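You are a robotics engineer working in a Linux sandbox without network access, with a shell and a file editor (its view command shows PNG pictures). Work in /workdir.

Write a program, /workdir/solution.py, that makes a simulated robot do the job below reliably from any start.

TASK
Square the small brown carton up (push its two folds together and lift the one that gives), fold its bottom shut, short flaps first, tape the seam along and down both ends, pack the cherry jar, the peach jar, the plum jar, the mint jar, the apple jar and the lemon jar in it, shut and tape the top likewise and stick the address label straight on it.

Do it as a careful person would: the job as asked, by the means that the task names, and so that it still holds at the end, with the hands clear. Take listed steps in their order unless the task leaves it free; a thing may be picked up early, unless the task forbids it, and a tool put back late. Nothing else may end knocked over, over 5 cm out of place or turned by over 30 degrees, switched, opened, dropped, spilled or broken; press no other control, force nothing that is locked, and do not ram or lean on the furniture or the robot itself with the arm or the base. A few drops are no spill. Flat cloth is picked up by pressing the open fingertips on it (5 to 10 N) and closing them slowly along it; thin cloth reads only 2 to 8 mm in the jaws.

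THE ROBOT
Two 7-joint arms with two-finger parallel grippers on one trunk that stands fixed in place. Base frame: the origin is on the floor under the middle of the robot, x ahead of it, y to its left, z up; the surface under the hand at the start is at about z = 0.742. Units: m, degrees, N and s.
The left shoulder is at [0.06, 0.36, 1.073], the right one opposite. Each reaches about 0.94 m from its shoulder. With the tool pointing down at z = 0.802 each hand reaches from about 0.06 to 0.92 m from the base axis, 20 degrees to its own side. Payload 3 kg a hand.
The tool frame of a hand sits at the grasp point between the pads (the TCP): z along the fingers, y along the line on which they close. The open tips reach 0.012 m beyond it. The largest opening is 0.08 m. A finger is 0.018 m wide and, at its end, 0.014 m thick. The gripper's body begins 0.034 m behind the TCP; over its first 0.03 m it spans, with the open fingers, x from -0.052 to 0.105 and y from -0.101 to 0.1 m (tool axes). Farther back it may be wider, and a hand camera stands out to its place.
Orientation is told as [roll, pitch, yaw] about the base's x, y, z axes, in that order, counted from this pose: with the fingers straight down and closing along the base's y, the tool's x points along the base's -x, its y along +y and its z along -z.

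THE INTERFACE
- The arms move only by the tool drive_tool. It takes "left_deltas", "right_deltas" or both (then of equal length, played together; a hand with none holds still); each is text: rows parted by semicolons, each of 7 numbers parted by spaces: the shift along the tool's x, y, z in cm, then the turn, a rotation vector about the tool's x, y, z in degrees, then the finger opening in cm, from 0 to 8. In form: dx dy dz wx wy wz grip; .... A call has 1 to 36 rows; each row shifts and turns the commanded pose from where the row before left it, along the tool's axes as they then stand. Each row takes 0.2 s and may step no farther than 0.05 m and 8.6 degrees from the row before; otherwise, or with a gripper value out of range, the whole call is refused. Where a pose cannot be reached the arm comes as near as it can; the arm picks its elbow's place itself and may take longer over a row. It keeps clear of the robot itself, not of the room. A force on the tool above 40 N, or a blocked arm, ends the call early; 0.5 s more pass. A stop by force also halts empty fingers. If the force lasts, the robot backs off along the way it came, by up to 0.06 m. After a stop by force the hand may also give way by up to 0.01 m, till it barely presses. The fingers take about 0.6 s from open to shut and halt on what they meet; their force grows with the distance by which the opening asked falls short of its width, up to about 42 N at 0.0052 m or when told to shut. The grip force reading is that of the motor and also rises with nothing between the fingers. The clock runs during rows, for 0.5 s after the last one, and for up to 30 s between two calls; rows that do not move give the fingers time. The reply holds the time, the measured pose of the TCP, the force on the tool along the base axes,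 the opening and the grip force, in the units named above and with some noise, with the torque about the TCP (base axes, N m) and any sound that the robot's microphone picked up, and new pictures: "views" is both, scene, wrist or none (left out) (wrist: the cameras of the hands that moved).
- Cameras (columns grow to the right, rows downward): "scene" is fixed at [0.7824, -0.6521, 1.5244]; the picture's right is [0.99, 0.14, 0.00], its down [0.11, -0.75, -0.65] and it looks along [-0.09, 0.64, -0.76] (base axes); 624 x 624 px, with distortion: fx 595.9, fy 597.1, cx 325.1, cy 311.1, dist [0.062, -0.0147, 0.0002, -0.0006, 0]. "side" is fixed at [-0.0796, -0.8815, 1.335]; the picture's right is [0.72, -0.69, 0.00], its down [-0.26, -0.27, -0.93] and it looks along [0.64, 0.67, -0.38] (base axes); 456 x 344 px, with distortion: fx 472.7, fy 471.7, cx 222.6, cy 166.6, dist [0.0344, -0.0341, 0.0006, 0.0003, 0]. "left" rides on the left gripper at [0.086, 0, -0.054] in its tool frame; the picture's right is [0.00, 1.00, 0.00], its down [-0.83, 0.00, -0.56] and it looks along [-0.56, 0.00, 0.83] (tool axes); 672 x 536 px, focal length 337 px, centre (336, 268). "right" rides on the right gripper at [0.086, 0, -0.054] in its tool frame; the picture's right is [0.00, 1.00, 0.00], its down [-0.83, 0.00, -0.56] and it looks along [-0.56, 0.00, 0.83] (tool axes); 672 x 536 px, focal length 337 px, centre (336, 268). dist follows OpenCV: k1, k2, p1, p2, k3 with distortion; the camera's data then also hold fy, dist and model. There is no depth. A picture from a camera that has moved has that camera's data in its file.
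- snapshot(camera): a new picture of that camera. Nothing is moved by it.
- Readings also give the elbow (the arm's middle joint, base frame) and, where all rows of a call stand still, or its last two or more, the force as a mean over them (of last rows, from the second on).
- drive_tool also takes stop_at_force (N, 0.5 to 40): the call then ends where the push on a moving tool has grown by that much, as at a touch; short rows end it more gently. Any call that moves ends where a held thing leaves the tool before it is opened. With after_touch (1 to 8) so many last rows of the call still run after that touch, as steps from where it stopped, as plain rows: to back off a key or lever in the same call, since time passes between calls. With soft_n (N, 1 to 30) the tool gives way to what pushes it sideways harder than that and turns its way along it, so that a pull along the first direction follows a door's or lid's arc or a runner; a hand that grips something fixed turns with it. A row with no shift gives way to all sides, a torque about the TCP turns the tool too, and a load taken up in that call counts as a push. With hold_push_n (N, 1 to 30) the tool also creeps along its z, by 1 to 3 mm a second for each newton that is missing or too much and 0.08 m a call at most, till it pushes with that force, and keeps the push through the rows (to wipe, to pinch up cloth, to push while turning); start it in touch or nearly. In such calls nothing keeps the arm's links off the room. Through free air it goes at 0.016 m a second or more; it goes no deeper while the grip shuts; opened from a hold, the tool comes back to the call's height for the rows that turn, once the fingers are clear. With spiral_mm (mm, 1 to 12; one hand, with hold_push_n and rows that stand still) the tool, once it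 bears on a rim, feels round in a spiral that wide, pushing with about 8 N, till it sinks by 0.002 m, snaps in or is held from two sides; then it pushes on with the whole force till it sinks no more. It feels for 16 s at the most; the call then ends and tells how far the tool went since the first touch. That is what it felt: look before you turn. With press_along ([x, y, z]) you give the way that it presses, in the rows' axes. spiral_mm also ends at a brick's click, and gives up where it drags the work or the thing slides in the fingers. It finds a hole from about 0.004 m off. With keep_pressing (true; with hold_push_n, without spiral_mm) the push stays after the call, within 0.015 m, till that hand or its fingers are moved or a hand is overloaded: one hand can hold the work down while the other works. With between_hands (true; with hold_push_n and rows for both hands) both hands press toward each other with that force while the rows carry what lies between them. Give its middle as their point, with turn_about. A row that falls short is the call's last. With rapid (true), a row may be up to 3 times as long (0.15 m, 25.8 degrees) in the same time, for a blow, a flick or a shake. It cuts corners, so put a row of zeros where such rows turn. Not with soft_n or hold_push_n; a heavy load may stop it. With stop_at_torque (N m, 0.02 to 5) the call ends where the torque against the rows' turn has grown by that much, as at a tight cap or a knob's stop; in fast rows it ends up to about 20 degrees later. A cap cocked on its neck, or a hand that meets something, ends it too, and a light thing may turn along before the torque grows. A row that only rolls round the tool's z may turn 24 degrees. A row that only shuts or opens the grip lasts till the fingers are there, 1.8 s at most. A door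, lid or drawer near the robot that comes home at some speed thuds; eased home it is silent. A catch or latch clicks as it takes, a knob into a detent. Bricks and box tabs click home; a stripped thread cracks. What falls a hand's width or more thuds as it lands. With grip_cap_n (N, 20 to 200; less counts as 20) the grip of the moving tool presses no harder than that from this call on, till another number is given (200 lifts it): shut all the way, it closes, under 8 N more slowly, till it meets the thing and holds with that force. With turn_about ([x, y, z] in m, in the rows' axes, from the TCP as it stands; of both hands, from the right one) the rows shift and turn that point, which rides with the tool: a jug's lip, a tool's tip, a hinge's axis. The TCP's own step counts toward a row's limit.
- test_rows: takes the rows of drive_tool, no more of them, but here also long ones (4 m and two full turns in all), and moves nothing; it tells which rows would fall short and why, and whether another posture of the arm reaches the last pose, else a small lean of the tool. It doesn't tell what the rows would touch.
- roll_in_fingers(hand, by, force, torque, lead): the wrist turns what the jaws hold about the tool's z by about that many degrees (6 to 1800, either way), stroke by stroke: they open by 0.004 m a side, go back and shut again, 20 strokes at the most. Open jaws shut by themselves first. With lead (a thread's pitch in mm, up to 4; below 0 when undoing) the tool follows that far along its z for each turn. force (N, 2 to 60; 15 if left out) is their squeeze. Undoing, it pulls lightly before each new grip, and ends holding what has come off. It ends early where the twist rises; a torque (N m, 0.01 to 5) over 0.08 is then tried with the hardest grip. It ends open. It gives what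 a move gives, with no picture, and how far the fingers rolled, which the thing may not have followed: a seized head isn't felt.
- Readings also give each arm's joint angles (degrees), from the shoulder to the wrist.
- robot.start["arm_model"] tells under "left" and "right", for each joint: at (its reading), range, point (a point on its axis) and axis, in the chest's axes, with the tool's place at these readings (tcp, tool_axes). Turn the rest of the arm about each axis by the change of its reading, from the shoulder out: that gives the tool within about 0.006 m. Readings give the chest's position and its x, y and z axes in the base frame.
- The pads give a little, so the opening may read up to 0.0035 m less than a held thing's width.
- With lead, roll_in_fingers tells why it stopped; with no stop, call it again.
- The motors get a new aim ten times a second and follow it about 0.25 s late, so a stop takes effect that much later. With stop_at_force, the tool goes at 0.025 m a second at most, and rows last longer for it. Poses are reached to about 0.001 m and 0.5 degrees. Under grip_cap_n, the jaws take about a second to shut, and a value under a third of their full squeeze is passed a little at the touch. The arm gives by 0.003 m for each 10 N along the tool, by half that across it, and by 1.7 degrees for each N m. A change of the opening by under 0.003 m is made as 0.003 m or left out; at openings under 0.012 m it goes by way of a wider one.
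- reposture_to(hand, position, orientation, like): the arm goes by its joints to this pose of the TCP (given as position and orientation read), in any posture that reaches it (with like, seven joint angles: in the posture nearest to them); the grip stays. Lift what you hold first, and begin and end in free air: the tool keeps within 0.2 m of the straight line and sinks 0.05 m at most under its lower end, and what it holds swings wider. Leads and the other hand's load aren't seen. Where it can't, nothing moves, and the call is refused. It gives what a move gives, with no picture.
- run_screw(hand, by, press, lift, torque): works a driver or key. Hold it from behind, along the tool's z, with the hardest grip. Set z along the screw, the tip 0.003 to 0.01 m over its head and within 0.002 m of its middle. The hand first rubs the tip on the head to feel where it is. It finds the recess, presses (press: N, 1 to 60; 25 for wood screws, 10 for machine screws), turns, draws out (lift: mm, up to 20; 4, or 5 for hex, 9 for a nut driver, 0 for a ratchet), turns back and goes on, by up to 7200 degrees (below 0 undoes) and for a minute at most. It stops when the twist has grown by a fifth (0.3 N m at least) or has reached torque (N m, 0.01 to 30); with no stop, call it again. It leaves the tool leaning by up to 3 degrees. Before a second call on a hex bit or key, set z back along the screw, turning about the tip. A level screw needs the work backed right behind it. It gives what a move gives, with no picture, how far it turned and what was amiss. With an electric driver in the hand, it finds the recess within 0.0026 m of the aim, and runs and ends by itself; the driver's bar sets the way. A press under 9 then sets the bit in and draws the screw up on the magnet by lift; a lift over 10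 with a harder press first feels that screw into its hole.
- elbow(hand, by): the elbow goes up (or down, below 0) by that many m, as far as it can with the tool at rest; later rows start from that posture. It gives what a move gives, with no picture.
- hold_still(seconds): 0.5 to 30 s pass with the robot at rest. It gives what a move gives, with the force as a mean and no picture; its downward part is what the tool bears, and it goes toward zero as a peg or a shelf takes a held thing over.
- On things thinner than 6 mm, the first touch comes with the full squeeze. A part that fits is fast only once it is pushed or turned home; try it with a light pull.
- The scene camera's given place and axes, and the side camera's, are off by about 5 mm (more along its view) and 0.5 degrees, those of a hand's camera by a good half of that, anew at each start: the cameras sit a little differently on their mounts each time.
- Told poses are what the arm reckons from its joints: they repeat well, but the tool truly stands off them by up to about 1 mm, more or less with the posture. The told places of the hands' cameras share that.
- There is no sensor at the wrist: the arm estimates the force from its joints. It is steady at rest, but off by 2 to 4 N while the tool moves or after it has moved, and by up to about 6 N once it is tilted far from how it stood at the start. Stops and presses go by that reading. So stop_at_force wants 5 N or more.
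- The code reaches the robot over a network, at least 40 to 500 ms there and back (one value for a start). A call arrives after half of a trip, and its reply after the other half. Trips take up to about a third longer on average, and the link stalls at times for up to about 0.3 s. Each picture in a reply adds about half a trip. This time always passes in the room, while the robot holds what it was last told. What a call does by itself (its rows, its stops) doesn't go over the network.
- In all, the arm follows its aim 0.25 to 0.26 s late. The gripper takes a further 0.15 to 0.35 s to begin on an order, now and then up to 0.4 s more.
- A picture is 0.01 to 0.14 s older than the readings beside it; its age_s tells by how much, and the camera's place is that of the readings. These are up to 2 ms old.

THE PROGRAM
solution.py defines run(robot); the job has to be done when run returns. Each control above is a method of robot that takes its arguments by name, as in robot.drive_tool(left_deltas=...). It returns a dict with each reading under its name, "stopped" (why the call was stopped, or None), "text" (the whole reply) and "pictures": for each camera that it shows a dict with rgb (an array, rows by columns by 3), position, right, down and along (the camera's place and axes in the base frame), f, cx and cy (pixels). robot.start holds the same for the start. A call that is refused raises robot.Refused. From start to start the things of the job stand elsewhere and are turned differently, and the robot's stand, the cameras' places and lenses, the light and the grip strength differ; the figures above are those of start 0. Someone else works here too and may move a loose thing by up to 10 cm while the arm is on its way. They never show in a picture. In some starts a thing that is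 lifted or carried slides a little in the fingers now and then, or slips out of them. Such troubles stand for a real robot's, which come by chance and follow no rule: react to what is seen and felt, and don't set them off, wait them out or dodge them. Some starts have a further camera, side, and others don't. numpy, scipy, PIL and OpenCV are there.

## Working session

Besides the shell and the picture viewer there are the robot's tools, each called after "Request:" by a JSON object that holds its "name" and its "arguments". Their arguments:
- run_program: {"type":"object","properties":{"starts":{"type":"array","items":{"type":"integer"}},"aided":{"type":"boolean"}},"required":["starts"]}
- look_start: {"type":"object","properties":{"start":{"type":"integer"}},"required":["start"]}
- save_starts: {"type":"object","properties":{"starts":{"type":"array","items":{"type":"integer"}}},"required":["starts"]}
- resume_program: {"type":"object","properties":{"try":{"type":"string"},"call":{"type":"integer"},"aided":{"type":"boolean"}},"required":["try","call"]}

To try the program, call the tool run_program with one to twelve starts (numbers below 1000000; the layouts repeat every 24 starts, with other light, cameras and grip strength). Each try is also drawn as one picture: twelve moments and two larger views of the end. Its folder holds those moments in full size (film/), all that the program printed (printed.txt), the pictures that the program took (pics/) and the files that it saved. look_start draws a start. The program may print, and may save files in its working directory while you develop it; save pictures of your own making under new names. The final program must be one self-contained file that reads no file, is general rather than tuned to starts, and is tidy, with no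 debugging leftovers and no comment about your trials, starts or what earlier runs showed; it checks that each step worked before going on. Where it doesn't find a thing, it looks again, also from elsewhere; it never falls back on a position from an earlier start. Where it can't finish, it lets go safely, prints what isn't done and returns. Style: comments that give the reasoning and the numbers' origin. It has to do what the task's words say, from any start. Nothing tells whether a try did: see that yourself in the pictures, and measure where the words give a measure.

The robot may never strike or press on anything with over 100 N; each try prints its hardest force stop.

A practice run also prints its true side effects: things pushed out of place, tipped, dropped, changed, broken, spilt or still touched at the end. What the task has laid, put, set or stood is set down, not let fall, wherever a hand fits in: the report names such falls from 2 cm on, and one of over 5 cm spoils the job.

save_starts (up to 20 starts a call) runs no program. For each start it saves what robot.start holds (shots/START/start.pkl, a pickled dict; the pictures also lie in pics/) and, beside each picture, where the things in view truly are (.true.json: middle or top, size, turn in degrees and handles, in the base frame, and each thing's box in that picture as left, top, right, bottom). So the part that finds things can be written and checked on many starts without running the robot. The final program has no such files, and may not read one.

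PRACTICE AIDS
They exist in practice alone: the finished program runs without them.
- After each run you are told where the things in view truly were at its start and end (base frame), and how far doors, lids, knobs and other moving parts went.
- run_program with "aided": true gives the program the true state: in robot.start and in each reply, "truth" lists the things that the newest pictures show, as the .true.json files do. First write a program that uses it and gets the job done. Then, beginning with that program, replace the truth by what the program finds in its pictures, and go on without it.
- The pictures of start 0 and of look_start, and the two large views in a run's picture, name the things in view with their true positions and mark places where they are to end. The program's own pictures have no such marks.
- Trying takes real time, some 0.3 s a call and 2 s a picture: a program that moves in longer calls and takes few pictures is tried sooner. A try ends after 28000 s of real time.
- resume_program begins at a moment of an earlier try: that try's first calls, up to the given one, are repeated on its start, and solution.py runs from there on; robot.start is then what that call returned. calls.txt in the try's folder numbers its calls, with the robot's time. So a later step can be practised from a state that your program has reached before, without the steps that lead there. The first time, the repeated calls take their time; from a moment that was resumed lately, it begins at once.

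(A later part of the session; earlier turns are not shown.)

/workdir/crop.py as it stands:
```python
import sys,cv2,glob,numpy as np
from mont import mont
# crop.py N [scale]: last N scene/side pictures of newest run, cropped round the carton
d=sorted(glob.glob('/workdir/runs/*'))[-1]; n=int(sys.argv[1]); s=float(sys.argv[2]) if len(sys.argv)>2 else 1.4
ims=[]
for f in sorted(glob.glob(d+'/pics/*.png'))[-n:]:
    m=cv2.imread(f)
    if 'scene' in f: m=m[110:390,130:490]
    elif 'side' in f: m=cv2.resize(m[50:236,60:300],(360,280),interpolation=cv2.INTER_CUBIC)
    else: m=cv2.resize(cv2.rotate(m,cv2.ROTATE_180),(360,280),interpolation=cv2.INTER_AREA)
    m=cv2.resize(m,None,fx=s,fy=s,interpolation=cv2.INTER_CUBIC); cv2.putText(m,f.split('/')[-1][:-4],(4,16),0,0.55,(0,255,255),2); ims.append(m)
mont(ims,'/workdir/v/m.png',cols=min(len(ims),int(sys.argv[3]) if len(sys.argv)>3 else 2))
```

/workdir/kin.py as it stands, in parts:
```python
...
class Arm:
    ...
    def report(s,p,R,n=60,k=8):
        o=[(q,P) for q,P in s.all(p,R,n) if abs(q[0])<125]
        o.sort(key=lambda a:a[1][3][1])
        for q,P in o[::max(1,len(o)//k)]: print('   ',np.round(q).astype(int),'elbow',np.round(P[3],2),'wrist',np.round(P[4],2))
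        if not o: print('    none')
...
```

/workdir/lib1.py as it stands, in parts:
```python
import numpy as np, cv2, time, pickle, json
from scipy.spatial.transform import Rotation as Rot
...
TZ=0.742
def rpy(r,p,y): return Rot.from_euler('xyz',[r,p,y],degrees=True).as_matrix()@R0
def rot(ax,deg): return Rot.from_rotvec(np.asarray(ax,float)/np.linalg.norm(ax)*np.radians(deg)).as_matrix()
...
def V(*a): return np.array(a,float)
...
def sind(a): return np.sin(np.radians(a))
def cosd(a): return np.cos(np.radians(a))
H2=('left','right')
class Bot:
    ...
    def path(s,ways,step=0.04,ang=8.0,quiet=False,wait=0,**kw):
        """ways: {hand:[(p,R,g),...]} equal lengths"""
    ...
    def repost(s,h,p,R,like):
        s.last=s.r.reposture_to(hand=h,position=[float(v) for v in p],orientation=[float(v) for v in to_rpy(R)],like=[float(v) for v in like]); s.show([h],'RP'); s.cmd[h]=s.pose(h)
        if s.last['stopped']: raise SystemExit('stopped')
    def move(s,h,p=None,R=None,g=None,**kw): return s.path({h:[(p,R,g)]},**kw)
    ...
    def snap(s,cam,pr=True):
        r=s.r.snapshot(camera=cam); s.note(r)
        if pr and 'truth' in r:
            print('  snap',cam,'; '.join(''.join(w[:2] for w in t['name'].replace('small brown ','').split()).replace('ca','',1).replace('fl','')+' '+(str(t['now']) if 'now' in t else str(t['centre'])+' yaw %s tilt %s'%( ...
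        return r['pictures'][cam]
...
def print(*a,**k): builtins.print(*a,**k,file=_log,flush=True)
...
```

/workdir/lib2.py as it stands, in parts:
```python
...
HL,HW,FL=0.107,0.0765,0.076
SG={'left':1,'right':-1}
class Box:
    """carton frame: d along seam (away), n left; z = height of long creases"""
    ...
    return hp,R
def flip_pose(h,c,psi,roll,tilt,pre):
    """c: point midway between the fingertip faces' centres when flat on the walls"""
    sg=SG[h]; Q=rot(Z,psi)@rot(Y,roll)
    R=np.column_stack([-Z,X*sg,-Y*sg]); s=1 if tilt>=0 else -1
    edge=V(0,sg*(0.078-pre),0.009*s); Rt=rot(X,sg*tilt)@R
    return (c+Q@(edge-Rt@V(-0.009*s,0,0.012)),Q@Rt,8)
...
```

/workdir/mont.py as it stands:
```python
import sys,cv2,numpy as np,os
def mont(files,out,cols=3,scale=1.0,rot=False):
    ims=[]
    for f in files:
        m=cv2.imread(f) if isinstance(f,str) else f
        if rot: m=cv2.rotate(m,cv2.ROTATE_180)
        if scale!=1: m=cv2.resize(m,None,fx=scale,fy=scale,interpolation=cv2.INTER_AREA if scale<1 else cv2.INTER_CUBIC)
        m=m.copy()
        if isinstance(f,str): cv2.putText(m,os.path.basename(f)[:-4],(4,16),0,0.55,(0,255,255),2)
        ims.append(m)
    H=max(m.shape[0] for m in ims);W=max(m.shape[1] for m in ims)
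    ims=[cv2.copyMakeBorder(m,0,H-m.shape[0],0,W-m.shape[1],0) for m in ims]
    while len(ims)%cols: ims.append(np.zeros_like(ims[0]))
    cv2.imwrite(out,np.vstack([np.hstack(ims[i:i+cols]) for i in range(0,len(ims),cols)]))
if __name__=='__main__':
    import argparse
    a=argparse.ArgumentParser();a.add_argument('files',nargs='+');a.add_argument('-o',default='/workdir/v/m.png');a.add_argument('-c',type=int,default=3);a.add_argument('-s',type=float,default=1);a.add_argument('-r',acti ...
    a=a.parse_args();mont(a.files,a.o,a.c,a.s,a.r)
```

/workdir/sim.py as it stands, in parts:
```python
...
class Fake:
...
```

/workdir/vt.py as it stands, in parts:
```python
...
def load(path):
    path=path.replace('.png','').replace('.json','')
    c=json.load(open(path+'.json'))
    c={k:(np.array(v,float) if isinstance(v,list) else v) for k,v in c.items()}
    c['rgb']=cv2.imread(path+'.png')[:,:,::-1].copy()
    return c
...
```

```bash
cd /workdir; W=150 ./lg
```

```text
/workdir/runs/043_start0
   l [0.6076, 0.0778, 0.8702] [-0.3, -60.0, -60.7] F [-4.3, 9.1, 0.9] T [0.12, 0.43, -0.14] g 0.08 0.1 [24, 25, -2, 124, 121, 40, -149]  
   r [0.6969, -0.0864, 0.8716] [-1.0, -60.1, 119.7] F [5.5, -9.1, -3.2] T [0.12, 0.26, 0.18] g 0.08 0.0 [-2, 55, 17, 74, 43, 79, -127]  
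   l [0.607, 0.0774, 0.8825] [-0.3, -60.0, -60.7] F [-3.3, 9.4, -0.4] T [-0.02, 0.34, -0.24] g 0.08 0.1 [24, 23, -2, 125, 120, 39, -147]  
   r [0.6965, -0.0864, 0.8831] [-1.0, -60.1, 119.7] F [5.7, -9.5, -3.8] T [0.32, 0.32, 0.13] g 0.08 0.0 [-1, 54, 16, 75, 44, 80, -127]  
tilt 30
       [0.689, -0.072, 0.863] 29.0 90 []
   l [0.6078, 0.0771, 0.8674] [0.1, -69.9, -61.0] F [-4.6, 10.5, 2.0] T [0.04, 0.18, -0.24] g 0.08 0.1 [21, 26, -2, 126, 127, 52, -157]  
   r [0.6965, -0.0861, 0.8688] [-1.0, -70.1, 119.8] F [6.3, -9.6, -1.2] T [0.02, 0.21, 0.21] g 0.08 0.0 [-4, 61, 19, 69, 47, 86, -128]  
   l [0.6072, 0.077, 0.8792] [0.0, -69.9, -60.9] F [-2.9, 10.7, 0.3] T [-0.05, 0.14, -0.36] g 0.08 0.1 [22, 25, -2, 127, 127, 51, -156]  
   r [0.6963, -0.0858, 0.8805] [-0.8, -70.1, 119.7] F [6.8, -10.0, -1.4] T [0.09, 0.28, 0.26] g 0.08 0.1 [-4, 60, 19, 70, 48, 87, -128]  
tilt 20
       [0.689, -0.072, 0.863] 29.0 90 []
   l [0.6078, 0.0764, 0.866] [-0.4, -78.3, -60.7] F [-3.2, 11.6, 3.7] T [-0.2, 0.31, -0.34] g 0.08 0.1 [19, 29, -2, 128, 130, 63, -161]  
   r [0.6963, -0.0853, 0.8666] [-2.7, -78.2, 121.4] F [3.7, -10.3, -1.5] T [0.08, 0.19, -0.06] g 0.08 0.0 [-6, 66, 21, 65, 50, 91, -128]  
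   l [0.608, 0.0766, 0.8769] [-0.4, -78.2, -60.8] F [-3.8, 11.5, -0.9] T [-0.08, 0.31, -0.48] g 0.08 0.2 [19, 27, -2, 128, 130, 62, -160]  
   r [0.6963, -0.0851, 0.8783] [-2.7, -78.2, 121.3] F [5.7, -10.1, -2.9] T [0.21, 0.24, -0.06] g 0.08 0.1 [-6, 65, 22, 66, 50, 91, -128]  
tilt 12
       [0.689, -0.072, 0.876] 29.0 91 []
   l [0.608, 0.0756, 0.8643] [1.4, -85.4, -62.5] F [-3.8, 11.5, 4.6] T [-0.13, 0.33, -0.42] g 0.08 0.0 [17, 32, -1, 128, 132, 72, -165]  
   r [0.6954, -0.0846, 0.8646] [-4.4, -85.1, 123.1] F [5.1, -10.9, -2.1] T [0.13, 0.35, 0.02] g 0.08 0.0 [-8, 71, 24, 61, 52, 95, -128]  
   l [0.6082, 0.0755, 0.875] [1.5, -85.2, -62.7] F [-2.6, 11.1, 0.2] T [-0.08, 0.22, -0.49] g 0.08 0.0 [17, 30, -1, 128, 132, 71, -164]  
   r [0.6958, -0.0846, 0.8765] [-4.6, -85.1, 123.3] F [5.1, -10.3, -2.6] T [0.21, 0.31, -0.03] g 0.08 0.0 [-8, 69, 24, 62, 52, 95, -127]  
tilt 5
       [0.689, -0.072, 0.875] 29.0 90 []
   l [0.6073, 0.0765, 0.8772] [-0.1, -78.0, -60.9] F [-2.8, 10.2, 1.1] T [-0.07, 0.45, -0.45] g 0.08 0.2 [19, 27, -2, 128, 130, 62, -160]  
   r [0.6961, -0.0848, 0.8783] [-1.3, -78.5, 120.1] F [6.2, -9.5, -2.2] T [0.11, 0.25, 0.2] g 0.08 0.0 [-7, 65, 22, 66, 50, 91, -128]  
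tilt 12
       [0.689, -0.072, 0.876] 29.0 90 []
   l [0.6073, 0.0771, 0.8789] [-0.4, -69.9, -60.8] F [-3.4, 10.7, 1.6] T [0.1, 0.3, -0.25] g 0.08 0.1 [21, 25, -2, 127, 126, 51, -156]  
   r [0.6963, -0.0858, 0.8806] [-1.3, -69.9, 119.9] F [6.9, -8.3, -2.7] T [0.13, 0.4, 0.3] g 0.08 0.0 [-5, 59, 20, 70, 47, 86, -128]  
tilt 20
       [0.685, -0.074, 0.863] 29.0 90 []
   l [0.6072, 0.0773, 0.8814] [0.1, -61.9, -61.2] F [-3.3, 10.4, -0.3] T [-0.13, 0.17, -0.24] g 0.08 0.0 [24, 23, -2, 125, 121, 41, -149]  
   r [0.697, -0.0864, 0.8833] [-0.5, -62.1, 119.2] F [5.7, -11.6, -2.8] T [0.26, 0.28, 0.09] g 0.08 0.0 [-2, 55, 16, 74, 45, 82, -127]  
tilt 28
       [0.686, -0.074, 0.864] 29.0 90 []
   l [0.6071, 0.0779, 0.8833] [0.2, -53.9, -61.4] F [-4.3, 10.1, 0.9] T [0.04, 0.27, -0.05] g 0.08 0.0 [26, 22, -1, 124, 114, 32, -141]  
   r [0.6967, -0.0864, 0.885] [-1.0, -54.0, 119.5] F [4.9, -8.8, -3.7] T [0.1, 0.23, 0.11] g 0.08 0.1 [1, 50, 14, 78, 41, 76, -126]  
tilt 36
       [0.686, -0.074, 0.863] 29.0 90 []
   l [0.6074, 0.0776, 0.8854] [0.2, -45.8, -61.1] F [-5.6, 11.0, 0.5] T [0.01, 0.09, -0.08] g 0.08 0.0 [28, 22, -1, 122, 102, 24, -128]  
   r [0.6962, -0.0865, 0.8872] [-0.4, -46.0, 119.2] F [4.8, -10.4, -2.6] T [0.17, 0.13, -0.01] g 0.08 0.0 [4, 47, 12, 81, 37, 72, -124]  
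tilt 44
       [0.686, -0.073, 0.863] 29.0 90 []
```

```bash
cd /workdir
python3 - <<'E'
s=open('lib2.py').read()
s=s[:s.index('def flip_pose')]
s+='''def flip_pose(h,c,psi,roll,pre,g=4):
    sg=SG[h]; Q=rot(Z,psi)@rot(Y,roll)
    R=np.column_stack([-Z,X*sg,-Y*sg])
    return (c+Q@V(0,sg*(0.078+0.012-pre),0),Q@R,g)
def lay(b,B,c2,psi2):
    c=B.p(-0.068,0,-0.024); c2=V(c2[0],c2[1],TZ+0.1085+0.068)
    for h in H2:
        p,R,_=flip_pose(h,c+Z*0.15,B.psi,0,-0.04); b.repost(h,p,R,[15,25,0,125,120,70,-160] if h=='left' else [-10,45,20,90,65,85,-130])
    W=lambda *a:{h:[flip_pose(h,*x) for x in a] for h in H2}
    b.path(W((c,B.psi,0,-0.025),(c,B.psi,0,-0.006)),step=0.025)
    b.path(W((c,B.psi,0,0.005)),step=0.003,wait=2); b.snap('scene')
    pts=[]
    for r in np.linspace(0,90,13):
        t=r/90; p=c+(c2-c)*t; p[2]=TZ+0.02+0.1765*sind(r)+0.143*cosd(r); pts.append((p,B.psi+(psi2-B.psi)*t,r,0.005))
    b.path(W(*pts),step=0.02,wait=1); b.snap('scene')
    b.path(W((c2,psi2,90,0.005)),step=0.005,wait=2); b.snap('scene')
    b.path(W((c2,psi2,90,-0.006)),step=0.004); b.path(W((c2+Z*0.02,psi2,90,-0.03),(c2+Z*0.12,psi2,90,-0.05))); b.snap('scene')
    return c2
def stand(b,c2,psi2,B2):
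    Q=rot(Z,psi2); Rh=Q@rot(Y,-90)@rpy(0,0,0); p0=c2+Q@V(-0.143+0.022,HW,0); p0[2]=TZ+0.1085+0.01
    b.repost('right',V(0.5,-0.33,1.08),rpy(0,0,0),[2,-9,4,128,0,61,6])
    b.repost('left',p0+Q@V(-0.08,0.02,0.06),Rh,[-10,30,-10,140,0,110,0])
    b.path({'left':[(p0+Q@V(-0.05,0,0),Rh,4),(p0,Rh,4)]},step=0.02,wait=1); b.move('left',g=0,grip_cap_n=25,wait=2); b.snap('scene')
    p1=B2.p(0.01,HW,FL-0.022); pts=[]
    for r in np.linspace(0,90,13):
        t=r/90; p=p0+(p1-p0)*t; p[2]=TZ+0.025+0.1185*cosd(r)+0.1465*sind(r)
        pts.append((p,rot(Z,psi2+(B2.psi-psi2)*t)@rot(Y,r-90)@rpy(0,0,0),0))
    b.path({'left':pts},step=0.02,wait=1); b.snap('scene')
    b.move('left',p1,step=0.006,wait=2); b.snap('scene')
    b.move('left',g=3); b.move('left',p1+Z*0.08); b.snap('scene')
'''
open('lib2.py','w').write(s)
E
cat > solution.py <<'E'
import sys; sys.path.insert(0,'/workdir')
from lib2 import *
def run(robot,fake=False):
    b=Bot(robot); B=Box((0.651,-0.004),29,0.9085)
    c2=lay(b,B,(0.69,0.0),10)
    stand(b,c2,10,Box((0.635,0.02),18,0.8345))
if __name__=='__main__':
    import sim; f=sim.Fake(q={'left':[12,28,-10,100,8,55,-172],'right':[2,-9,4,128,0,61,6]}); run(f,True)
E
python3 solution.py; grep -n "^18[0-9]" runs/041_start0/calls.txt | cut -c1-200
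```

```text
  1 l REPOST arms 263 wall 89 l[17,-1,2,147,133,66,-156]
  2 r REPOST arms 222 wall 89 r[-16,45,21,84,61,105,-126]
  3 lr arms 174 wall 94 lz 37 rz 37 l[18,26,3,138,138,78,-170] r[-11,58,19,82,57,98,-137]
  4 lr arms 152 wall 133 lz 37 rz 37 l[19,27,3,136,139,77,-170] r[-11,58,20,83,58,97,-137]
  5 lr arms 152 wall 93 lz 47 rz 47 l[7,36,2,109,105,79,-57] r[-6,51,16,86,77,85,-44]
  6 lr arms 152 wall 93 lz 76 rz 76 l[7,38,2,108,105,79,-58] r[-6,53,16,85,77,85,-46]
  7 lr arms 159 wall 90 lz 76 rz 76 l[6,38,1,109,104,80,-59] r[-7,53,16,85,76,86,-45]
  8 lr arms 222 wall 71 l[4,22,-1,116,100,81,-49] r[-11,41,16,88,76,91,-37]
  9 r REPOST arms 253 wall 71 r[2,-19,2,137,1,61,3]
 10 l REPOST arms 260 wall -75 llim 3 lz -44 l[-36,96,66,150,161,126,98]
 11 l FAIL LEFT ROW 0 arms 267 wall -71 llim 3 lz 8 l[-35,96,63,135,161,113,105]
 12 l FAIL LEFT ROW 0 arms 296 wall -71 llim 3 lz 8 l[-35,96,63,135,161,113,105]
 13 l FAIL LEFT ROW 0 arms 278 wall -178 llim 3 lz -47 l[-67,96,50,154,161,86,116]
 14 l FAIL LEFT ROW 0 arms 412 wall -177 llim 3 lz -69 l[-64,96,49,150,161,84,116]
 15 l FAIL LEFT ROW 0 arms 421 wall -172 llim 3 lz -69 l[-64,96,49,150,161,84,116]
 16 l FAIL LEFT ROW 0 arms 390 wall -194 llim 3 lz -30 l[-76,96,51,162,161,84,116]
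180:180 364.9 s drive_tool
181:181 367.5 s drive_tool
182:182 367.6 s snapshot
183:183 367.8 s snapshot
184:184 368.0 s snapshot
185:185 370.4 s drive_tool
186:186 372.2 s drive_tool
187:187 375.7 s reposture_to
188:188 378.4 s reposture_to
189:189 380.9 s drive_tool/workdir/lib2.py:109: UserWarning: Gimbal lock detected. Setting third angle to zero since it is not possible to uniquely determine all angles.
  p,R,_=flip_pose(h,c+Z*0.15,B.psi,0,-0.04); b.repost(h,p,R,[15,25,0,125,120,70,-160] if h=='left' else [-10,45,20,90,65,85,-130])
/workdir/lib1.py:68: UserWarning: Gimbal lock detected. Setting third angle to zero since it is not possible to uniquely determine all angles.
  s.last=s.r.reposture_to(hand=h,position=[float(v) for v in p],orientation=[float(v) for v in to_rpy(R)],like=[float(v) for v in like]); s.show([h],'RP'); s.cmd[h]=s.pose(h)
/workdir/lib1.py:58: UserWarning: Gimbal lock detected. Setting third angle to zero since it is not possible to uniquely determine all angles.
  s.last=s.r.drive_tool(**args,**kw); s.note(s.last)
/workdir/lib2.py:123: UserWarning: Gimbal lock detected. Setting third angle to zero since it is not possible to uniquely determine all angles.
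  b.repost('left',p0+Q@V(-0.08,0.02,0.06),Rh,[-10,30,-10,140,0,110,0])
```

```bash
cd /workdir; head -12 runs/020_start0/log.txt | cut -c1-190; cat > /tmp/t.py <<'E'
import sys; sys.path.insert(0,'/workdir')
import warnings; warnings.filterwarnings('ignore')
from kin import *
for h,y in(('left',0.055),('right',-0.1)):
  A=Arm(h)
  for yaw in(0,180):
   for tl in (-90,-70):
    print(h,yaw,tl); A.report(np.array([0.56,y,0.87]),rot(Z,10)@rot(Y,tl)@rpy(0,0,yaw),n=60,k=5)
E
python3 /tmp/t.py
```

```text
   r [0.5496, -0.4005, 0.9994] [0.1, -0.3, 0.2] F [-0.8, 0.1, -1.4] T [-0.1, 0.06, 0.03] g 0.08 0.0 [-8, -4, 3, 135, 0, 49, -5]  
   l [0.5203, -0.0192, 0.8355] [90.0, 0.0, -80.0] F [4.8, 0.3, 2.3] T [-0.61, 0.53, 0.15] g 0.0502 0.1 [46, 41, 11, 122, -116, 89, 71]  
  snap left  [0.676, 0.04, 0.744] yaw -90.0 tilt 0; babo 0.0; frbo 0.1; lebo 0.3; ribo 0.0; bawa 145.0; lewa 35.0; riwa 35.0
   l [0.5718, -0.019, 0.8346] [89.8, 0.2, -80.2] F [4.4, 1.5, 1.8] T [-0.3, 0.54, -0.01] g 0.0502 0.1 [44, 43, 8, 116, -120, 84, 69]  
   l [0.5719, -0.0193, 0.8347] [89.9, 0.1, -80.3] F [4.5, 1.3, 1.7] T [-0.3, 0.5, -0.01] g 0.0034 25.6 [44, 43, 8, 116, -120, 84, 69]  
  snap scene  [0.676, 0.039, 0.744] yaw -90.0 tilt 0; babo -0.1; frbo 0.1; lebo 0.3; ribo 0.0; bawa 144.6; lewa 35.4; riwa 35.4
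   l [0.7002, -0.0207, 0.9898] [-0.1, 10.0, -90.2] F [-0.9, 0.8, -1.9] T [-0.01, -0.12, -0.03] g 0.0034 25.8 [18, 49, 26, 59, -27, 82, -48]  
  snap scene  [0.58, 0.009, 0.881] yaw -90.0 tilt 88; babo -1.8; lebo 0.3; bawa 127.9; frbo 0.1; ribo 0.0; lewa 52.1; riwa 52.1
  snap side  [0.58, 0.01, 0.882] yaw -90.0 tilt 88; babo -1.8; lebo 0.3; bawa 127.9; frbo 0.1; ribo 0.0; lewa 52.1; riwa 52.1
   l [0.7007, -0.0199, 0.9691] [0.0, 9.7, -90.2] F [-0.8, 3.0, 2.0] T [-0.35, -0.03, 0.03] g 0.0034 25.6 [18, 49, 25, 62, -27, 79, -47]  
  snap scene  [0.58, 0.01, 0.864] yaw -90.0 tilt 90; babo -0.2; lebo 0.3; bawa 128.4; frbo 0.1; ribo 0.0; lewa 51.6; riwa 51.6
   l [0.7, -0.0196, 0.9683] [-0.2, 10.1, -90.1] F [-0.9, 0.8, -1.0] T [-0.01, 0.02, -0.06] g 0.0496 0.0 [18, 49, 25, 62, -27, 80, -47]  
left 0 -90
    [108  95 -55 110 111 -30  -2] elbow [0.03 0.04 1.  ] wrist [0.36 0.02 0.78]
    [108  95 -55 110 111 -30  -2] elbow [0.03 0.04 1.  ] wrist [0.36 0.02 0.78]
    [108  96 -56 110 113 -29  -3] elbow [0.03 0.04 0.99] wrist [0.36 0.01 0.78]
    [ 120   94  -76  128  -72    9 -186] elbow [-0.03  0.05  1.03] wrist [0.35 0.03 0.96]
    [  87   42  -40  128 -109   60 -187] elbow [0.12 0.11 1.27] wrist [0.35 0.03 0.96]
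    [   8   40   38  133 -136   98 -206] elbow [0.3  0.27 1.27] wrist [0.35 0.06 0.95]
left 0 -70
    [ 110   86  -74  108 -158  -12 -107] elbow [0.03 0.04 1.07] wrist [ 0.39 -0.06  0.97]
    [110  83 -60 115 123 -11 -24] elbow [0.02 0.04 1.07] wrist [ 0.35 -0.02  0.87]
    [116  85 -75 137 -22 -13 116] elbow [-0.01  0.04  1.08] wrist [0.37 0.1  0.98]
    [ 109   65  -73  125  -99    7 -183] elbow [0.04 0.05 1.18] wrist [0.4  0.03 1.02]
    [  31   25   12  131 -118   60 -206] elbow [0.23 0.24 1.33] wrist [0.39 0.06 1.02]
    [ -34   80   74  137 -158  103  116] elbow [0.36 0.47 1.11] wrist [0.37 0.1  0.98]
left 180 -90
    [118  86 -73 127 -81  16  -2] elbow [-0.02  0.04  1.07] wrist [0.36 0.02 0.96]
    [ -79  -52  126  127 -102   48   -3] elbow [0.07 0.07 1.23] wrist [0.36 0.02 0.96]
    [ -94  -41  142  128 -110   62   -7] elbow [0.13 0.11 1.27] wrist [0.35 0.03 0.96]
    [  53   32   -5  130 -120   78  -14] elbow [0.21 0.17 1.3 ] wrist [0.35 0.04 0.96]
    [   3   43   43  133 -139  100  -28] elbow [0.32 0.29 1.26] wrist [0.35 0.06 0.95]
    [ -18   63   59  135 -160  112  -46] elbow [0.37 0.38 1.18] wrist [0.35 0.08 0.93]
left 180 -70
    [ 110   86  -74  108 -158  -12   72] elbow [0.03 0.04 1.07] wrist [ 0.39 -0.06  0.97]
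    [109  85 -66 108 161 -12 116] elbow [0.03 0.04 1.07] wrist [ 0.37 -0.06  0.9 ]
    [112  79 -79 123 -98  -5   4] elbow [0.02 0.04 1.12] wrist [0.4  0.02 1.02]
    [  76   29  -35  129 -111   43  -18] elbow [0.16 0.16 1.31] wrist [0.39 0.05 1.02]
    [  -8   36   51  133 -128   76  -36] elbow [0.3  0.33 1.3 ] wrist [0.38 0.08 1.01]
    [ -25   56   67  135 -141   92  -48] elbow [0.35 0.41 1.22] wrist [0.38 0.09 1.  ]
right 0 -90
    [-58  96  62 142 152  78 102] elbow [ 0.29 -0.59  1.  ] wrist [ 0.37 -0.22  0.89]
    [-55  89  62 143 155  81 107] elbow [ 0.3  -0.58  1.04] wrist [ 0.37 -0.22  0.9 ]
    [-52  82  62 143 159  84 113] elbow [ 0.31 -0.56  1.08] wrist [ 0.37 -0.22  0.9 ]
    [   6   30   26  144 -161   85 -195] elbow [ 0.27 -0.3   1.31] wrist [ 0.36 -0.16  0.95]
    [ 102   54  -57  138 -137   55 -153] elbow [ 0.07 -0.07  1.22] wrist [ 0.35 -0.1   0.95]
right 0 -70
    [ -14   26   44  141 -155   57 -206] elbow [ 0.26 -0.35  1.33] wrist [ 0.4  -0.17  1.02]
    [ -12   25   42  140 -154   57 -205] elbow [ 0.26 -0.35  1.33] wrist [ 0.4  -0.17  1.02]
    [  44   19  -12  138 -152   48 -188] elbow [ 0.2  -0.25  1.34] wrist [ 0.4  -0.14  1.02]
    [ -84  -40  121  135 -154   35 -158] elbow [ 0.11 -0.12  1.29] wrist [ 0.39 -0.1   1.02]
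    [  98   43  -61  134 -155   33 -153] elbow [ 0.1  -0.11  1.28] wrist [ 0.39 -0.09  1.01]
    [ 106   57  -67  132 -160   28 -135] elbow [ 0.05 -0.07  1.22] wrist [ 0.38 -0.07  1.  ]
right 180 -90
    [-57  94  62 143 152  79 -76] elbow [ 0.29 -0.58  1.01] wrist [ 0.37 -0.22  0.89]
    [-51  82  62 144 159  84 -67] elbow [ 0.32 -0.56  1.08] wrist [ 0.37 -0.22  0.9 ]
    [-50  79  62 144 161  85 -64] elbow [ 0.32 -0.56  1.1 ] wrist [ 0.37 -0.21  0.91]
    [   6   30   27  144 -161   85  -15] elbow [ 0.28 -0.3   1.31] wrist [ 0.36 -0.16  0.95]
    [  47   27  -10  142 -151   78   -1] elbow [ 0.22 -0.21  1.32] wrist [ 0.36 -0.14  0.96]
right 180 -70
    [ -40   47   65  143 -161   67  -47] elbow [ 0.3  -0.47  1.26] wrist [ 0.4  -0.19  1.  ]
    [ -35   40   62  142 -159   64  -41] elbow [ 0.29 -0.43  1.29] wrist [ 0.4  -0.19  1.  ]
    [ -28   34   56  142 -157   61  -35] elbow [ 0.28 -0.4   1.31] wrist [ 0.4  -0.18  1.01]
    [  -2   22   32  140 -154   55  -21] elbow [ 0.24 -0.32  1.34] wrist [ 0.4  -0.16  1.02]
    [  82   29  -47  136 -152   40    8] elbow [ 0.15 -0.17  1.32] wrist [ 0.4  -0.12  1.02]
```

```bash
cd /workdir; sed -i 's/^import numpy as np, cv2, time, pickle, json/import numpy as np, cv2, time, pickle, json, warnings; warnings.filterwarnings("ignore")/' lib1.py
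sed -i 's/Rh=Q@rot(Y,-90)@rpy(0,0,0)/Rh=Q@rot(Y,-90)@rpy(0,0,180)/; s/Rh,\[-10,30,-10,140,0,110,0\])/Rh,[50,32,0,135,-120,85,-14])/; s/@rot(Y,r-90)@rpy(0,0,0),0))/@rot(Y,r-90)@rpy(0,0,180),0))/' lib2.py; python3 solution.py
```

```text
  1 l REPOST arms 263 wall 89 l[17,-1,2,147,133,66,-156]
  2 r REPOST arms 222 wall 89 r[-16,45,21,84,61,105,-126]
  3 lr arms 174 wall 94 lz 37 rz 37 l[18,26,3,138,138,78,-170] r[-11,58,19,82,57,98,-137]
  4 lr arms 152 wall 133 lz 37 rz 37 l[19,27,3,136,139,77,-170] r[-11,58,20,83,58,97,-137]
  5 lr arms 152 wall 93 lz 47 rz 47 l[7,36,2,109,105,79,-57] r[-6,51,16,86,77,85,-44]
  6 lr arms 152 wall 93 lz 76 rz 76 l[7,38,2,108,105,79,-58] r[-6,53,16,85,77,85,-46]
  7 lr arms 159 wall 90 lz 76 rz 76 l[6,38,1,109,104,80,-59] r[-7,53,16,85,76,86,-45]
  8 lr arms 222 wall 71 l[4,22,-1,116,100,81,-49] r[-11,41,16,88,76,91,-37]
  9 r REPOST arms 253 wall 71 r[2,-19,2,137,1,61,3]
 10 l REPOST arms 255 wall 71 lz 74 l[53,19,4,144,-113,84,-17]
 11 l arms 266 wall 203 lz 66 l[48,34,-1,130,-121,81,-14]
 12 l arms 268 wall 240 lz 66 l[48,34,-1,130,-121,81,-14]
 13 l arms 212 wall 127 lz 78 l[13,24,13,111,-7,46,-132]
 14 l arms 250 wall 128 l[13,26,13,112,-8,43,-131]
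 15 l arms 252 wall 130 l[13,26,13,112,-8,43,-131]
 16 l arms 248 wall 122 l[12,19,14,109,-6,52,-133]
```

```bash
cd /workdir; python3 - <<'E'
s=open('lib2.py').read()
s=s.replace("    b.repost('left',p0+Q@V(-0.08,0.02,0.06),Rh,[50,32,0,135,-120,85,-14])\n    b.path({'left':[(p0+Q@V(-0.05,0,0),Rh,4)","    b.repost('left',V(0.48,0.2,1.08),rpy(0,0,-90),[20,-10,5,135,0,55,-60]); b.repost('left',p0+Q@V(-0.08,0.02,0.12),Rh,[50,32,0,135,-120,85,-14])\n    b.path({'left':[(p0+Q@V(-0.05,0,0),Rh,4)")
open('lib2.py','w').write(s)
E
python3 solution.py | tail -8
```

```text
 10 l REPOST arms 312 wall 60 l[19,-17,1,136,0,61,-70]
 11 l REPOST arms 222 wall 60 l[53,8,3,147,-112,80,-23]
 12 l arms 230 wall 160 lz 66 l[49,34,-1,130,-121,81,-14]
 13 l arms 268 wall 241 lz 66 l[49,34,-1,130,-121,81,-14]
 14 l arms 212 wall 128 lz 78 l[13,24,13,111,-7,46,-132]
 15 l arms 250 wall 128 l[13,26,13,112,-8,43,-131]
 16 l arms 252 wall 131 l[13,26,13,112,-8,43,-131]
 17 l arms 248 wall 122 l[12,19,14,109,-6,52,-133]
```

Request:
{"name": "resume_program", "arguments": {"try": "041_start0", "call": 186, "aided": true}}

```text
start 0: the program ran to its end; ended at 418 s after 25 calls; force stops 0; side effects: none; picture: runs/044_start0/film.png
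truly, at the start (base frame, m): small brown carton middle [0.71, 0.045, 0.744], turned -90.0 degrees; cherry jar middle [0.645, 0.215, 0.77], turned -105.0 degrees; small brown carton inside top [0.67, 0.045, 0.82], turned -90.0 degrees; peach jar middle [0.736, 0.18, 0.77], turned -87.0 degrees; plum jar middle [0.809, 0.215, 0.77], turned -91.0 degrees; mint jar middle [0.636, -0.4, 0.77], turned -87.0 degrees; apple jar middle [0.667, -0.257, 0.77], turned -166.0 degrees; lemon jar middle [0.897, -0.303, 0.77], turned -11.0 degrees; address label middle [0.76, -0.395, 0.817], turned -90.0 degrees; small brown carton left bottom flap middle [0.63, 0.075, 0.75], turned to 0.0 degrees (shut 90.0, open 0.0); small brown carton front bottom flap middle [0.626, 0.045, 0.744], turned to 0.0 degrees (shut 90.0, open 0.0); small brown carton right bottom flap middle [0.63, -0.135, 0.746], turned to -0.0 degrees (shut 90.0, open 0.0); small brown carton back bottom flap middle [0.626, -0.105, 0.753], turned to 0.0 degrees (shut 90.0, open 0.0); small brown carton left wall middle [0.71, 0.075, 0.75], turned to 2.0 degrees (shut 90.0, open 0.0); label feeder middle [0.786, -0.395, 0.779], turned -90.0 degrees; small brown carton right wall middle [0.71, -0.135, 0.746], turned to 2.0 degrees (shut 90.0, open 0.0)
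truly, at the end (base frame, m): small brown carton middle [0.658, -0.054, 0.789], turned -162.0 degrees; cherry jar middle [0.584, 0.4, 0.77], turned -105.0 degrees; peach jar middle [0.661, 0.41, 0.77], turned -117.0 degrees; plum jar middle [0.585, 0.252, 0.77], turned -91.0 degrees; mint jar middle [0.681, -0.55, 0.77], turned -87.0 degrees; apple jar middle [0.6, -0.55, 0.77], turned -166.0 degrees; lemon jar middle [0.897, -0.303, 0.77], turned -11.0 degrees; address label middle [0.76, -0.395, 0.817], turned -90.0 degrees; small brown carton back top flap middle [0.612, 0.092, 0.873], turned to -0.1 degrees (shut 90.0, open 0.0); small brown carton left top flap middle [0.737, 0.053, 0.869], turned to -0.6 degrees (shut 90.0, open 0.0); small brown carton right top flap middle [0.534, -0.014, 0.869], turned to 0.0 degrees (shut 90.0, open 0.0); small brown carton back wall middle [0.612, 0.092, 0.789], turned to 89.5 degrees (shut 90.0, open 0.0); small brown carton front top flap middle [0.658, -0.053, 0.873], turned to 1.5 degrees (shut 90.0, open 0.0); small brown carton left wall middle [0.737, 0.052, 0.789], turned to 90.5 degrees (shut 90.0, open 0.0); small brown carton right wall middle [0.533, -0.014, 0.789], turned to 90.5 degrees (shut 90.0, open 0.0); small brown carton back bottom flap middle [0.624, 0.056, 0.744], turned to 90.2 degrees (shut 90.0, open 0.0)
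truly, parts that move: small brown carton left bottom flap turns from 90 (shut) to 0 (open) degrees: 0 at the start, 0 to 90 on the way, 89.9 at the end; small brown carton front bottom flap turns from 90 (shut) to 0 (open) degrees: 0 at the start, 0 to 90.3 on the way, 90.3 at the end; small brown carton right bottom flap turns from 90 (shut) to 0 (open) degrees: -0 at the start, -0 to 90 on the way, 90 at the end; small brown carton back bottom flap turns from 90 (shut) to 0 (open) degrees: 0 at the start, 0 to 90.3 on the way, 90.2 at the end; small brown carton left wall turns from 90 (shut) to 0 (open) degrees: 2 at the start, 2 to 90.5 on the way, 90.5 at the end; small brown carton right wall turns from 90 (shut) to 0 (open) degrees: 2 at the start, 2 to 90.5 on the way, 90.5 at the end; small brown carton front top flap turns from 90 (shut) to 0 (open) degrees: 1.8 at the start, 1.5 to 1.8 on the way, 1.5 at the end; small brown carton back wall turns from 90 (shut) to 0 (open) degrees: 89.5 at the start, 89.5 to 89.5 on the way, 89.5 at the end
```

```bash
cd /workdir; W=170 ./lg; ./rp 3; python3 crop.py 8 1.1 4
```

```text
/workdir/runs/044_start0
  RP l [0.5289, 0.0763, 1.0342] [15.2, -90.0, -76.2] F [3.0, 1.6, 1.8] T [0.16, 0.25, -0.14] g 0.0499 0.1 [22, -1, -2, 147, 134, 66, -156]  
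  RP r [0.6546, -0.1506, 1.0347] [16.8, -90.0, 102.0] F [1.8, -1.2, -1.9] T [0.01, 0.28, 0.06] g 0.08 0.0 [-17, 45, 23, 84, 60, 104, -126]  
   l [0.5444, 0.0472, 0.8849] [97.0, -90.0, -157.9] F [3.1, 2.4, 1.5] T [0.14, 0.42, -0.42] g 0.04 0.1 [22, 26, -1, 138, 139, 79, -170]  
   r [0.6381, -0.1218, 0.8833] [-87.3, -90.0, -153.5] F [0.5, -2.1, -1.7] T [-0.05, 0.25, -0.14] g 0.04 0.1 [-13, 59, 22, 82, 56, 98, -136]  
   l [0.5488, 0.0417, 0.8848] [-5.4, -90.0, -55.5] F [-4.0, 11.8, 4.8] T [0.18, 0.4, -0.39] g 0.04 0.2 [22, 27, -1, 137, 139, 78, -169]  
   r [0.6361, -0.1174, 0.8844] [-26.8, -89.8, 145.7] F [6.6, -10.9, -1.5] T [-0.01, 0.19, 0.01] g 0.04 0.5 [-13, 58, 22, 83, 56, 97, -136]  
  snap scene  [0.689, -0.072, 0.863] yaw 29.0 tilt 90; bawa 89.5; babo 90.3; frbo 90.3; lebo 90.0; lewa 90.5; bato -0.5; frto 1.6
   l [0.6756, 0.0893, 0.9375] [-89.8, 0.1, 10.0] F [1.4, 10.8, 1.0] T [0.3, 0.19, -0.27] g 0.04 0.3 [9, 36, -1, 110, 105, 80, -57]  
   r [0.7063, -0.0894, 0.9373] [90.2, 0.0, 9.8] F [3.0, -9.7, -0.8] T [-0.03, 0.16, 0.11] g 0.04 0.4 [-8, 51, 18, 86, 76, 85, -44]  
  snap scene  [0.683, -0.079, 0.869] yaw 174.0 tilt 90; bawa 89.5; babo 90.3; frbo 90.3; lebo 90.0; lewa 90.5; bato -0.5; frto 1.5; leto -0.7
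   l [0.6764, 0.0898, 0.9186] [-89.9, 0.0, 10.0] F [0.6, 11.7, 3.1] T [0.29, 0.11, -0.34] g 0.04 0.0 [9, 38, -1, 108, 106, 80, -58]  
   r [0.7069, -0.0891, 0.9187] [90.1, -0.1, 9.8] F [0.8, -11.3, 2.6] T [-0.19, 0.09, -0.13] g 0.0397 0.0 [-8, 54, 18, 85, 75, 84, -45]  
  snap scene  [0.683, -0.079, 0.851] yaw -178.0 tilt 90; bawa 89.5; babo 90.3; frbo 90.3; lebo 90.0; lewa 90.5; bato -0.5; frto 1.5; leto -0.7
   l [0.6733, 0.0945, 0.9183] [-89.9, 0.0, 10.1] F [3.0, 0.2, -0.6] T [0.07, 0.12, -0.19] g 0.04 0.1 [8, 38, -1, 109, 105, 81, -58]  
   r [0.7067, -0.0943, 0.9181] [90.1, -0.1, 10.3] F [-0.5, -2.2, -0.8] T [-0.04, 0.12, -0.25] g 0.04 0.0 [-8, 54, 18, 84, 75, 85, -45]  
   l [0.6656, 0.1384, 1.0384] [-89.8, 0.1, 10.1] F [4.1, 1.3, -0.4] T [0.04, 0.12, -0.38] g 0.04 0.0 [5, 22, -2, 116, 100, 82, -48]  
   r [0.7149, -0.1379, 1.0369] [90.0, 0.1, 10.3] F [-1.6, -1.4, -1.8] T [-0.02, 0.11, -0.2] g 0.04 0.0 [-13, 42, 18, 87, 75, 90, -37]  
  snap scene  [0.682, -0.079, 0.851] yaw -80.0 tilt 91; lewa 90.5; lebo 89.9; leto -0.7; bawa 89.5; babo 90.2; frbo 90.3; bato -0.5; frto 1.5
  RP r [0.4996, -0.3303, 1.0802] [0.3, 0.0, 0.0] F [0.0, 1.3, -0.9] T [-0.14, 0.02, -0.02] g 0.04 0.1 [1, -19, 3, 137, 1, 61, 3]  
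  RP l [0.4799, 0.2001, 1.0795] [-0.2, 0.1, -90.2] F [-0.1, -0.1, -1.1] T [0.11, 0.04, -0.01] g 0.04 0.1 [22, -17, -1, 136, 0, 61, -69]  
  RP l [0.4754, 0.0604, 0.9802] [18.4, 89.9, -151.5] F [4.7, 2.0, 1.6] T [-0.39, 0.57, 0.01] g 0.04 0.0 [34, 9, 21, 147, -113, 82, -24]  
   l [0.5579, 0.0539, 0.8609] [28.8, 90.0, -141.4] F [3.7, 0.9, -0.2] T [-0.33, 0.48, 0.05] g 0.04 0.1 [34, 34, 14, 130, -126, 87, -17]  
   l [0.5581, 0.054, 0.861] [79.3, 89.8, -90.8] F [3.9, 0.9, -0.1] T [-0.39, 0.47, 0.07] g 0.0034 25.7 [34, 34, 14, 130, -126, 87, -17]  
  snap scene  [0.683, -0.08, 0.851] yaw -80.0 tilt 90; bato -0.3; bawa 89.5; leto -0.7; rito 0.0; babo 90.2; frto 1.5; lewa 90.5; lebo 89.9
   l [0.6215, 0.0956, 0.9141] [0.0, 0.5, -161.8] F [-0.2, 0.5, -2.0] T [0.0, 0.17, 0.04] g 0.0034 25.4 [-1, 26, 28, 111, -17, 47, -126]  
  snap scene  [0.659, -0.052, 0.808] yaw -162.0 tilt 88; bato -1.8; bawa 89.5; leto -0.7; rito 0.0; babo 90.2; frto 1.5; lewa 90.5; lebo 89.9
   l [0.6216, 0.0958, 0.8895] [0.2, 0.0, -162.0] F [-0.7, 2.1, 0.0] T [-0.12, -0.11, 0.05] g 0.0034 26.1 [0, 29, 27, 111, -18, 44, -125]  
  snap scene  [0.658, -0.054, 0.789] yaw -162.0 tilt 90; bato -0.1; bawa 89.5; leto -0.6; rito 0.0; babo 90.2; frto 1.5; lewa 90.5; lebo 89.9
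   l [0.6215, 0.0958, 0.8895] [0.2, 0.0, -161.9] F [-0.9, 2.0, 0.3] T [-0.14, 0.0, 0.03] g 0.0304 0.0 [0, 29, 27, 111, -18, 44, -125]  
   l [0.6213, 0.0951, 0.9696] [0.2, 0.0, -162.0] F [-0.3, 1.4, -1.7] T [0.02, -0.12, 0.13] g 0.0304 0.1 [-3, 21, 30, 109, -13, 53, -128]  
  snap scene  [0.658, -0.054, 0.789] yaw -162.0 tilt 90; bato -0.1; leto -0.6; rito 0.0; bawa 89.5; frto 1.5; lewa 90.5; riwa 90.5; babo 90.2
209 416.4 s drive_tool;210 417.4 s drive_tool;211 417.6 s snapshot;
```

View /workdir/v/m.png

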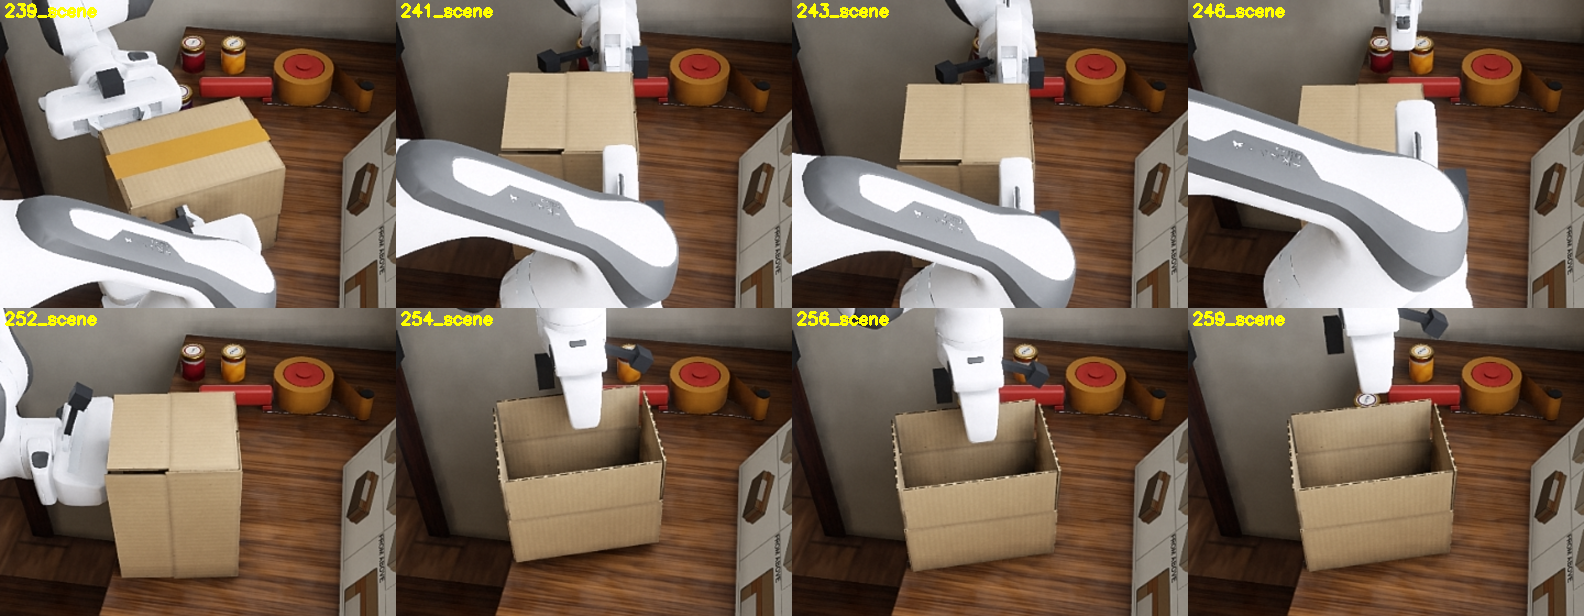

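```bash
cd /workdir
cat tr.py; python3 - <<'E'
import json,numpy as np
for s in range(24):
    T={}
    import glob
    for f in glob.glob(f'shots/{s}/pics/*.true.json'):
        d=json.load(open(f))
        for t in (d if isinstance(d,list) else d.get('things',d.get('truth'))): T[t['name']]=t
    o='%2d '%s
    for n in ['small brown carton','cherry jar','peach jar','plum jar','mint jar','apple jar','lemon jar','label feeder','red tape gun']:
        t=T.get(n)
        if t is None: o+=' %s ---------- '%n[:2]; continue
        c=t['centre']; 
        o+=' %s %.2f,%5.2f'%(n[:3] if 'carton' not in n else 'C',c[0],c[1])
        if 'jar' in n: r=np.hypot(c[0]-.06,abs(c[1])-.36); o+='*' if r>0.80 else ' '
        else: o+=' %d'%t['yaw']
    print(o)
E
```

```text
import json,glob,pickle
def truth(i):
    T={}
    for f in glob.glob(f'/workdir/shots/{i}/pics/*.true.json'):
        for t in json.load(open(f))['things']: T[t['name']]=t
    return T
 0  C 0.71, 0.04 -90 che 0.65, 0.21  pea 0.74, 0.18  plu 0.81, 0.21  min 0.64,-0.40  app 0.67,-0.26  lem 0.90,-0.30* lab 0.79,-0.40 -90 re ---------- 
 1  C 0.64, 0.17 -77 che 0.62, 0.36  pea 0.72, 0.38  plu 0.80, 0.36  min 0.66,-0.21  app 0.77,-0.11  lem 0.90,-0.15* la ----------  re ---------- 
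 2  C 0.64, 0.11 -89 che 0.60, 0.32  pea 0.69, 0.28  plu 0.79, 0.28  min 0.66,-0.29  app 0.56,-0.23  lem 0.80,-0.22  lab 0.80,-0.34 -98 re ---------- 
 3  C 0.70, 0.08 -97 che 0.60, 0.29  pea 0.72, 0.24  plu 0.85, 0.29  min 0.64,-0.23  app 0.93,-0.31* lem 0.78,-0.24  la ----------  re ---------- 
 4  C 0.72, 0.12 -90 che 0.62, 0.32  pea 0.72, 0.32  plu 0.80, 0.33  min 0.76,-0.18  app 0.65,-0.29  lem 0.60,-0.17  la ----------  re ---------- 
 5  C 0.67, 0.03 -77 che 0.71, 0.18  pea 0.63, 0.23  plu 0.86, 0.21* min 0.63,-0.34  app 0.71,-0.26  lem 0.79,-0.29  la ----------  re ---------- 
 6  C 0.64, 0.18 -75 che 0.64, 0.39  pea 0.71, 0.37  plu 0.84, 0.39  min 0.88,-0.16* app 0.77,-0.12  lem 0.63,-0.21  lab 0.76,-0.23 -83 re ---------- 
 7  sm ----------  che 0.65, 0.38  pea 0.73, 0.35  plu 0.82, 0.38  min 0.90,-0.19* app 0.67,-0.09  lem 0.69,-0.25  lab 0.79,-0.25 -87 re ---------- 
 8  C 0.67, 0.10 -91 che 0.64, 0.26  pea 0.72, 0.28  plu 0.80, 0.25  min 0.63,-0.27  app 0.75,-0.24  lem 0.82,-0.21  la ----------  re ---------- 
 9  C 0.65, 0.10 -93 che 0.59, 0.27  pea 0.66, 0.28  plu 0.79, 0.26  min 0.65,-0.22  app 0.62,-0.30  lem 0.73,-0.21  la ----------  re ---------- 
10  C 0.66, 0.19 -74 che 0.61, 0.36  pea 0.69, 0.35  plu 0.78, 0.36  min 0.61,-0.12  app 0.67,-0.21  lem 0.77,-0.12  la ----------  re ---------- 
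11  C 0.71, 0.20 -90 che 0.63, 0.36  pea 0.70, 0.35  plu 0.83, 0.36  min 0.59,-0.13  app 0.79,-0.09  lem 0.62,-0.19  la ----------  red 0.76, 0.50 10
12  sm ----------  che 0.61, 0.36  pea 0.71, 0.36  plu 0.81, 0.38  min 0.61,-0.12  app 0.91,-0.15* lem 0.65,-0.23  lab 0.77,-0.21 -93 re ---------- 
13  C 0.70, 0.04 -79 che 0.63, 0.23  pea 0.73, 0.20  plu 0.85, 0.21* min 0.65,-0.32  app 0.61,-0.41  lem 0.58,-0.25  la ----------  re ---------- 
14  C 0.64, 0.20 -80 che 0.61, 0.36  pea 0.70, 0.36  plu 0.80, 0.38  min 0.68,-0.12  app 0.60,-0.20  lem 0.89,-0.17* lab 0.77,-0.23 -95 re ---------- 
15  C 0.72, 0.07 -98 che 0.64, 0.24  pea 0.71, 0.25  plu 0.81, 0.25  min 0.66,-0.21  app 0.62,-0.33  lem 0.79,-0.22  la ----------  red 0.80, 0.41 13
16  C 0.66, 0.20 -73 che 0.61, 0.39  pea 0.69, 0.35  plu 0.81, 0.41  min 0.70,-0.12  app 0.60,-0.14  lem 0.60,-0.26  lab 0.79,-0.23 -88 re ---------- 
17  C 0.72, 0.10 -98 che 0.64, 0.27  pea 0.74, 0.27  plu 0.84, 0.29  min 0.67,-0.33  app 0.72,-0.21  lem 0.80,-0.21  la ----------  re ---------- 
18  C 0.71, 0.20 -90 che 0.60, 0.36  pea 0.73, 0.36  plu 0.81, 0.36  min 0.89,-0.18* app 0.65,-0.24  lem 0.57,-0.16  la ----------  re ---------- 
19  sm ----------  che 0.66, 0.25  pea 0.76, 0.27  plu 0.90, 0.25* min 0.59,-0.20  app 0.69,-0.20  lem 0.78,-0.29  la ----------  re ---------- 
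20  sm ----------  che 0.63, 0.26  pea 0.73, 0.29  plu 0.82, 0.29  min 0.67,-0.36  app 0.63,-0.21  lem 0.76,-0.21  lab 0.78,-0.34 -90 re ---------- 
21  C 0.71, 0.20 -90 che 0.62, 0.34  pea 0.73, 0.36  plu 0.81, 0.36  min 0.62,-0.15  app 0.61,-0.23  lem 0.73,-0.11  lab 0.79,-0.24 -90 red 0.76, 0.50 10
22  sm ----------  che 0.61, 0.25  pea 0.68, 0.24  plu 0.76, 0.25  min 0.67,-0.33  app 0.70,-0.21  lem 0.63,-0.23  lab 0.87,-0.29 -96 re ---------- 
23  C 0.71, 0.10 -90 che 0.61, 0.24  pea 0.73, 0.27  plu 0.81, 0.27  min 0.64,-0.29  app 0.73,-0.23  lem 0.81,-0.23  lab 0.79,-0.34 -90 re ---------- 
```

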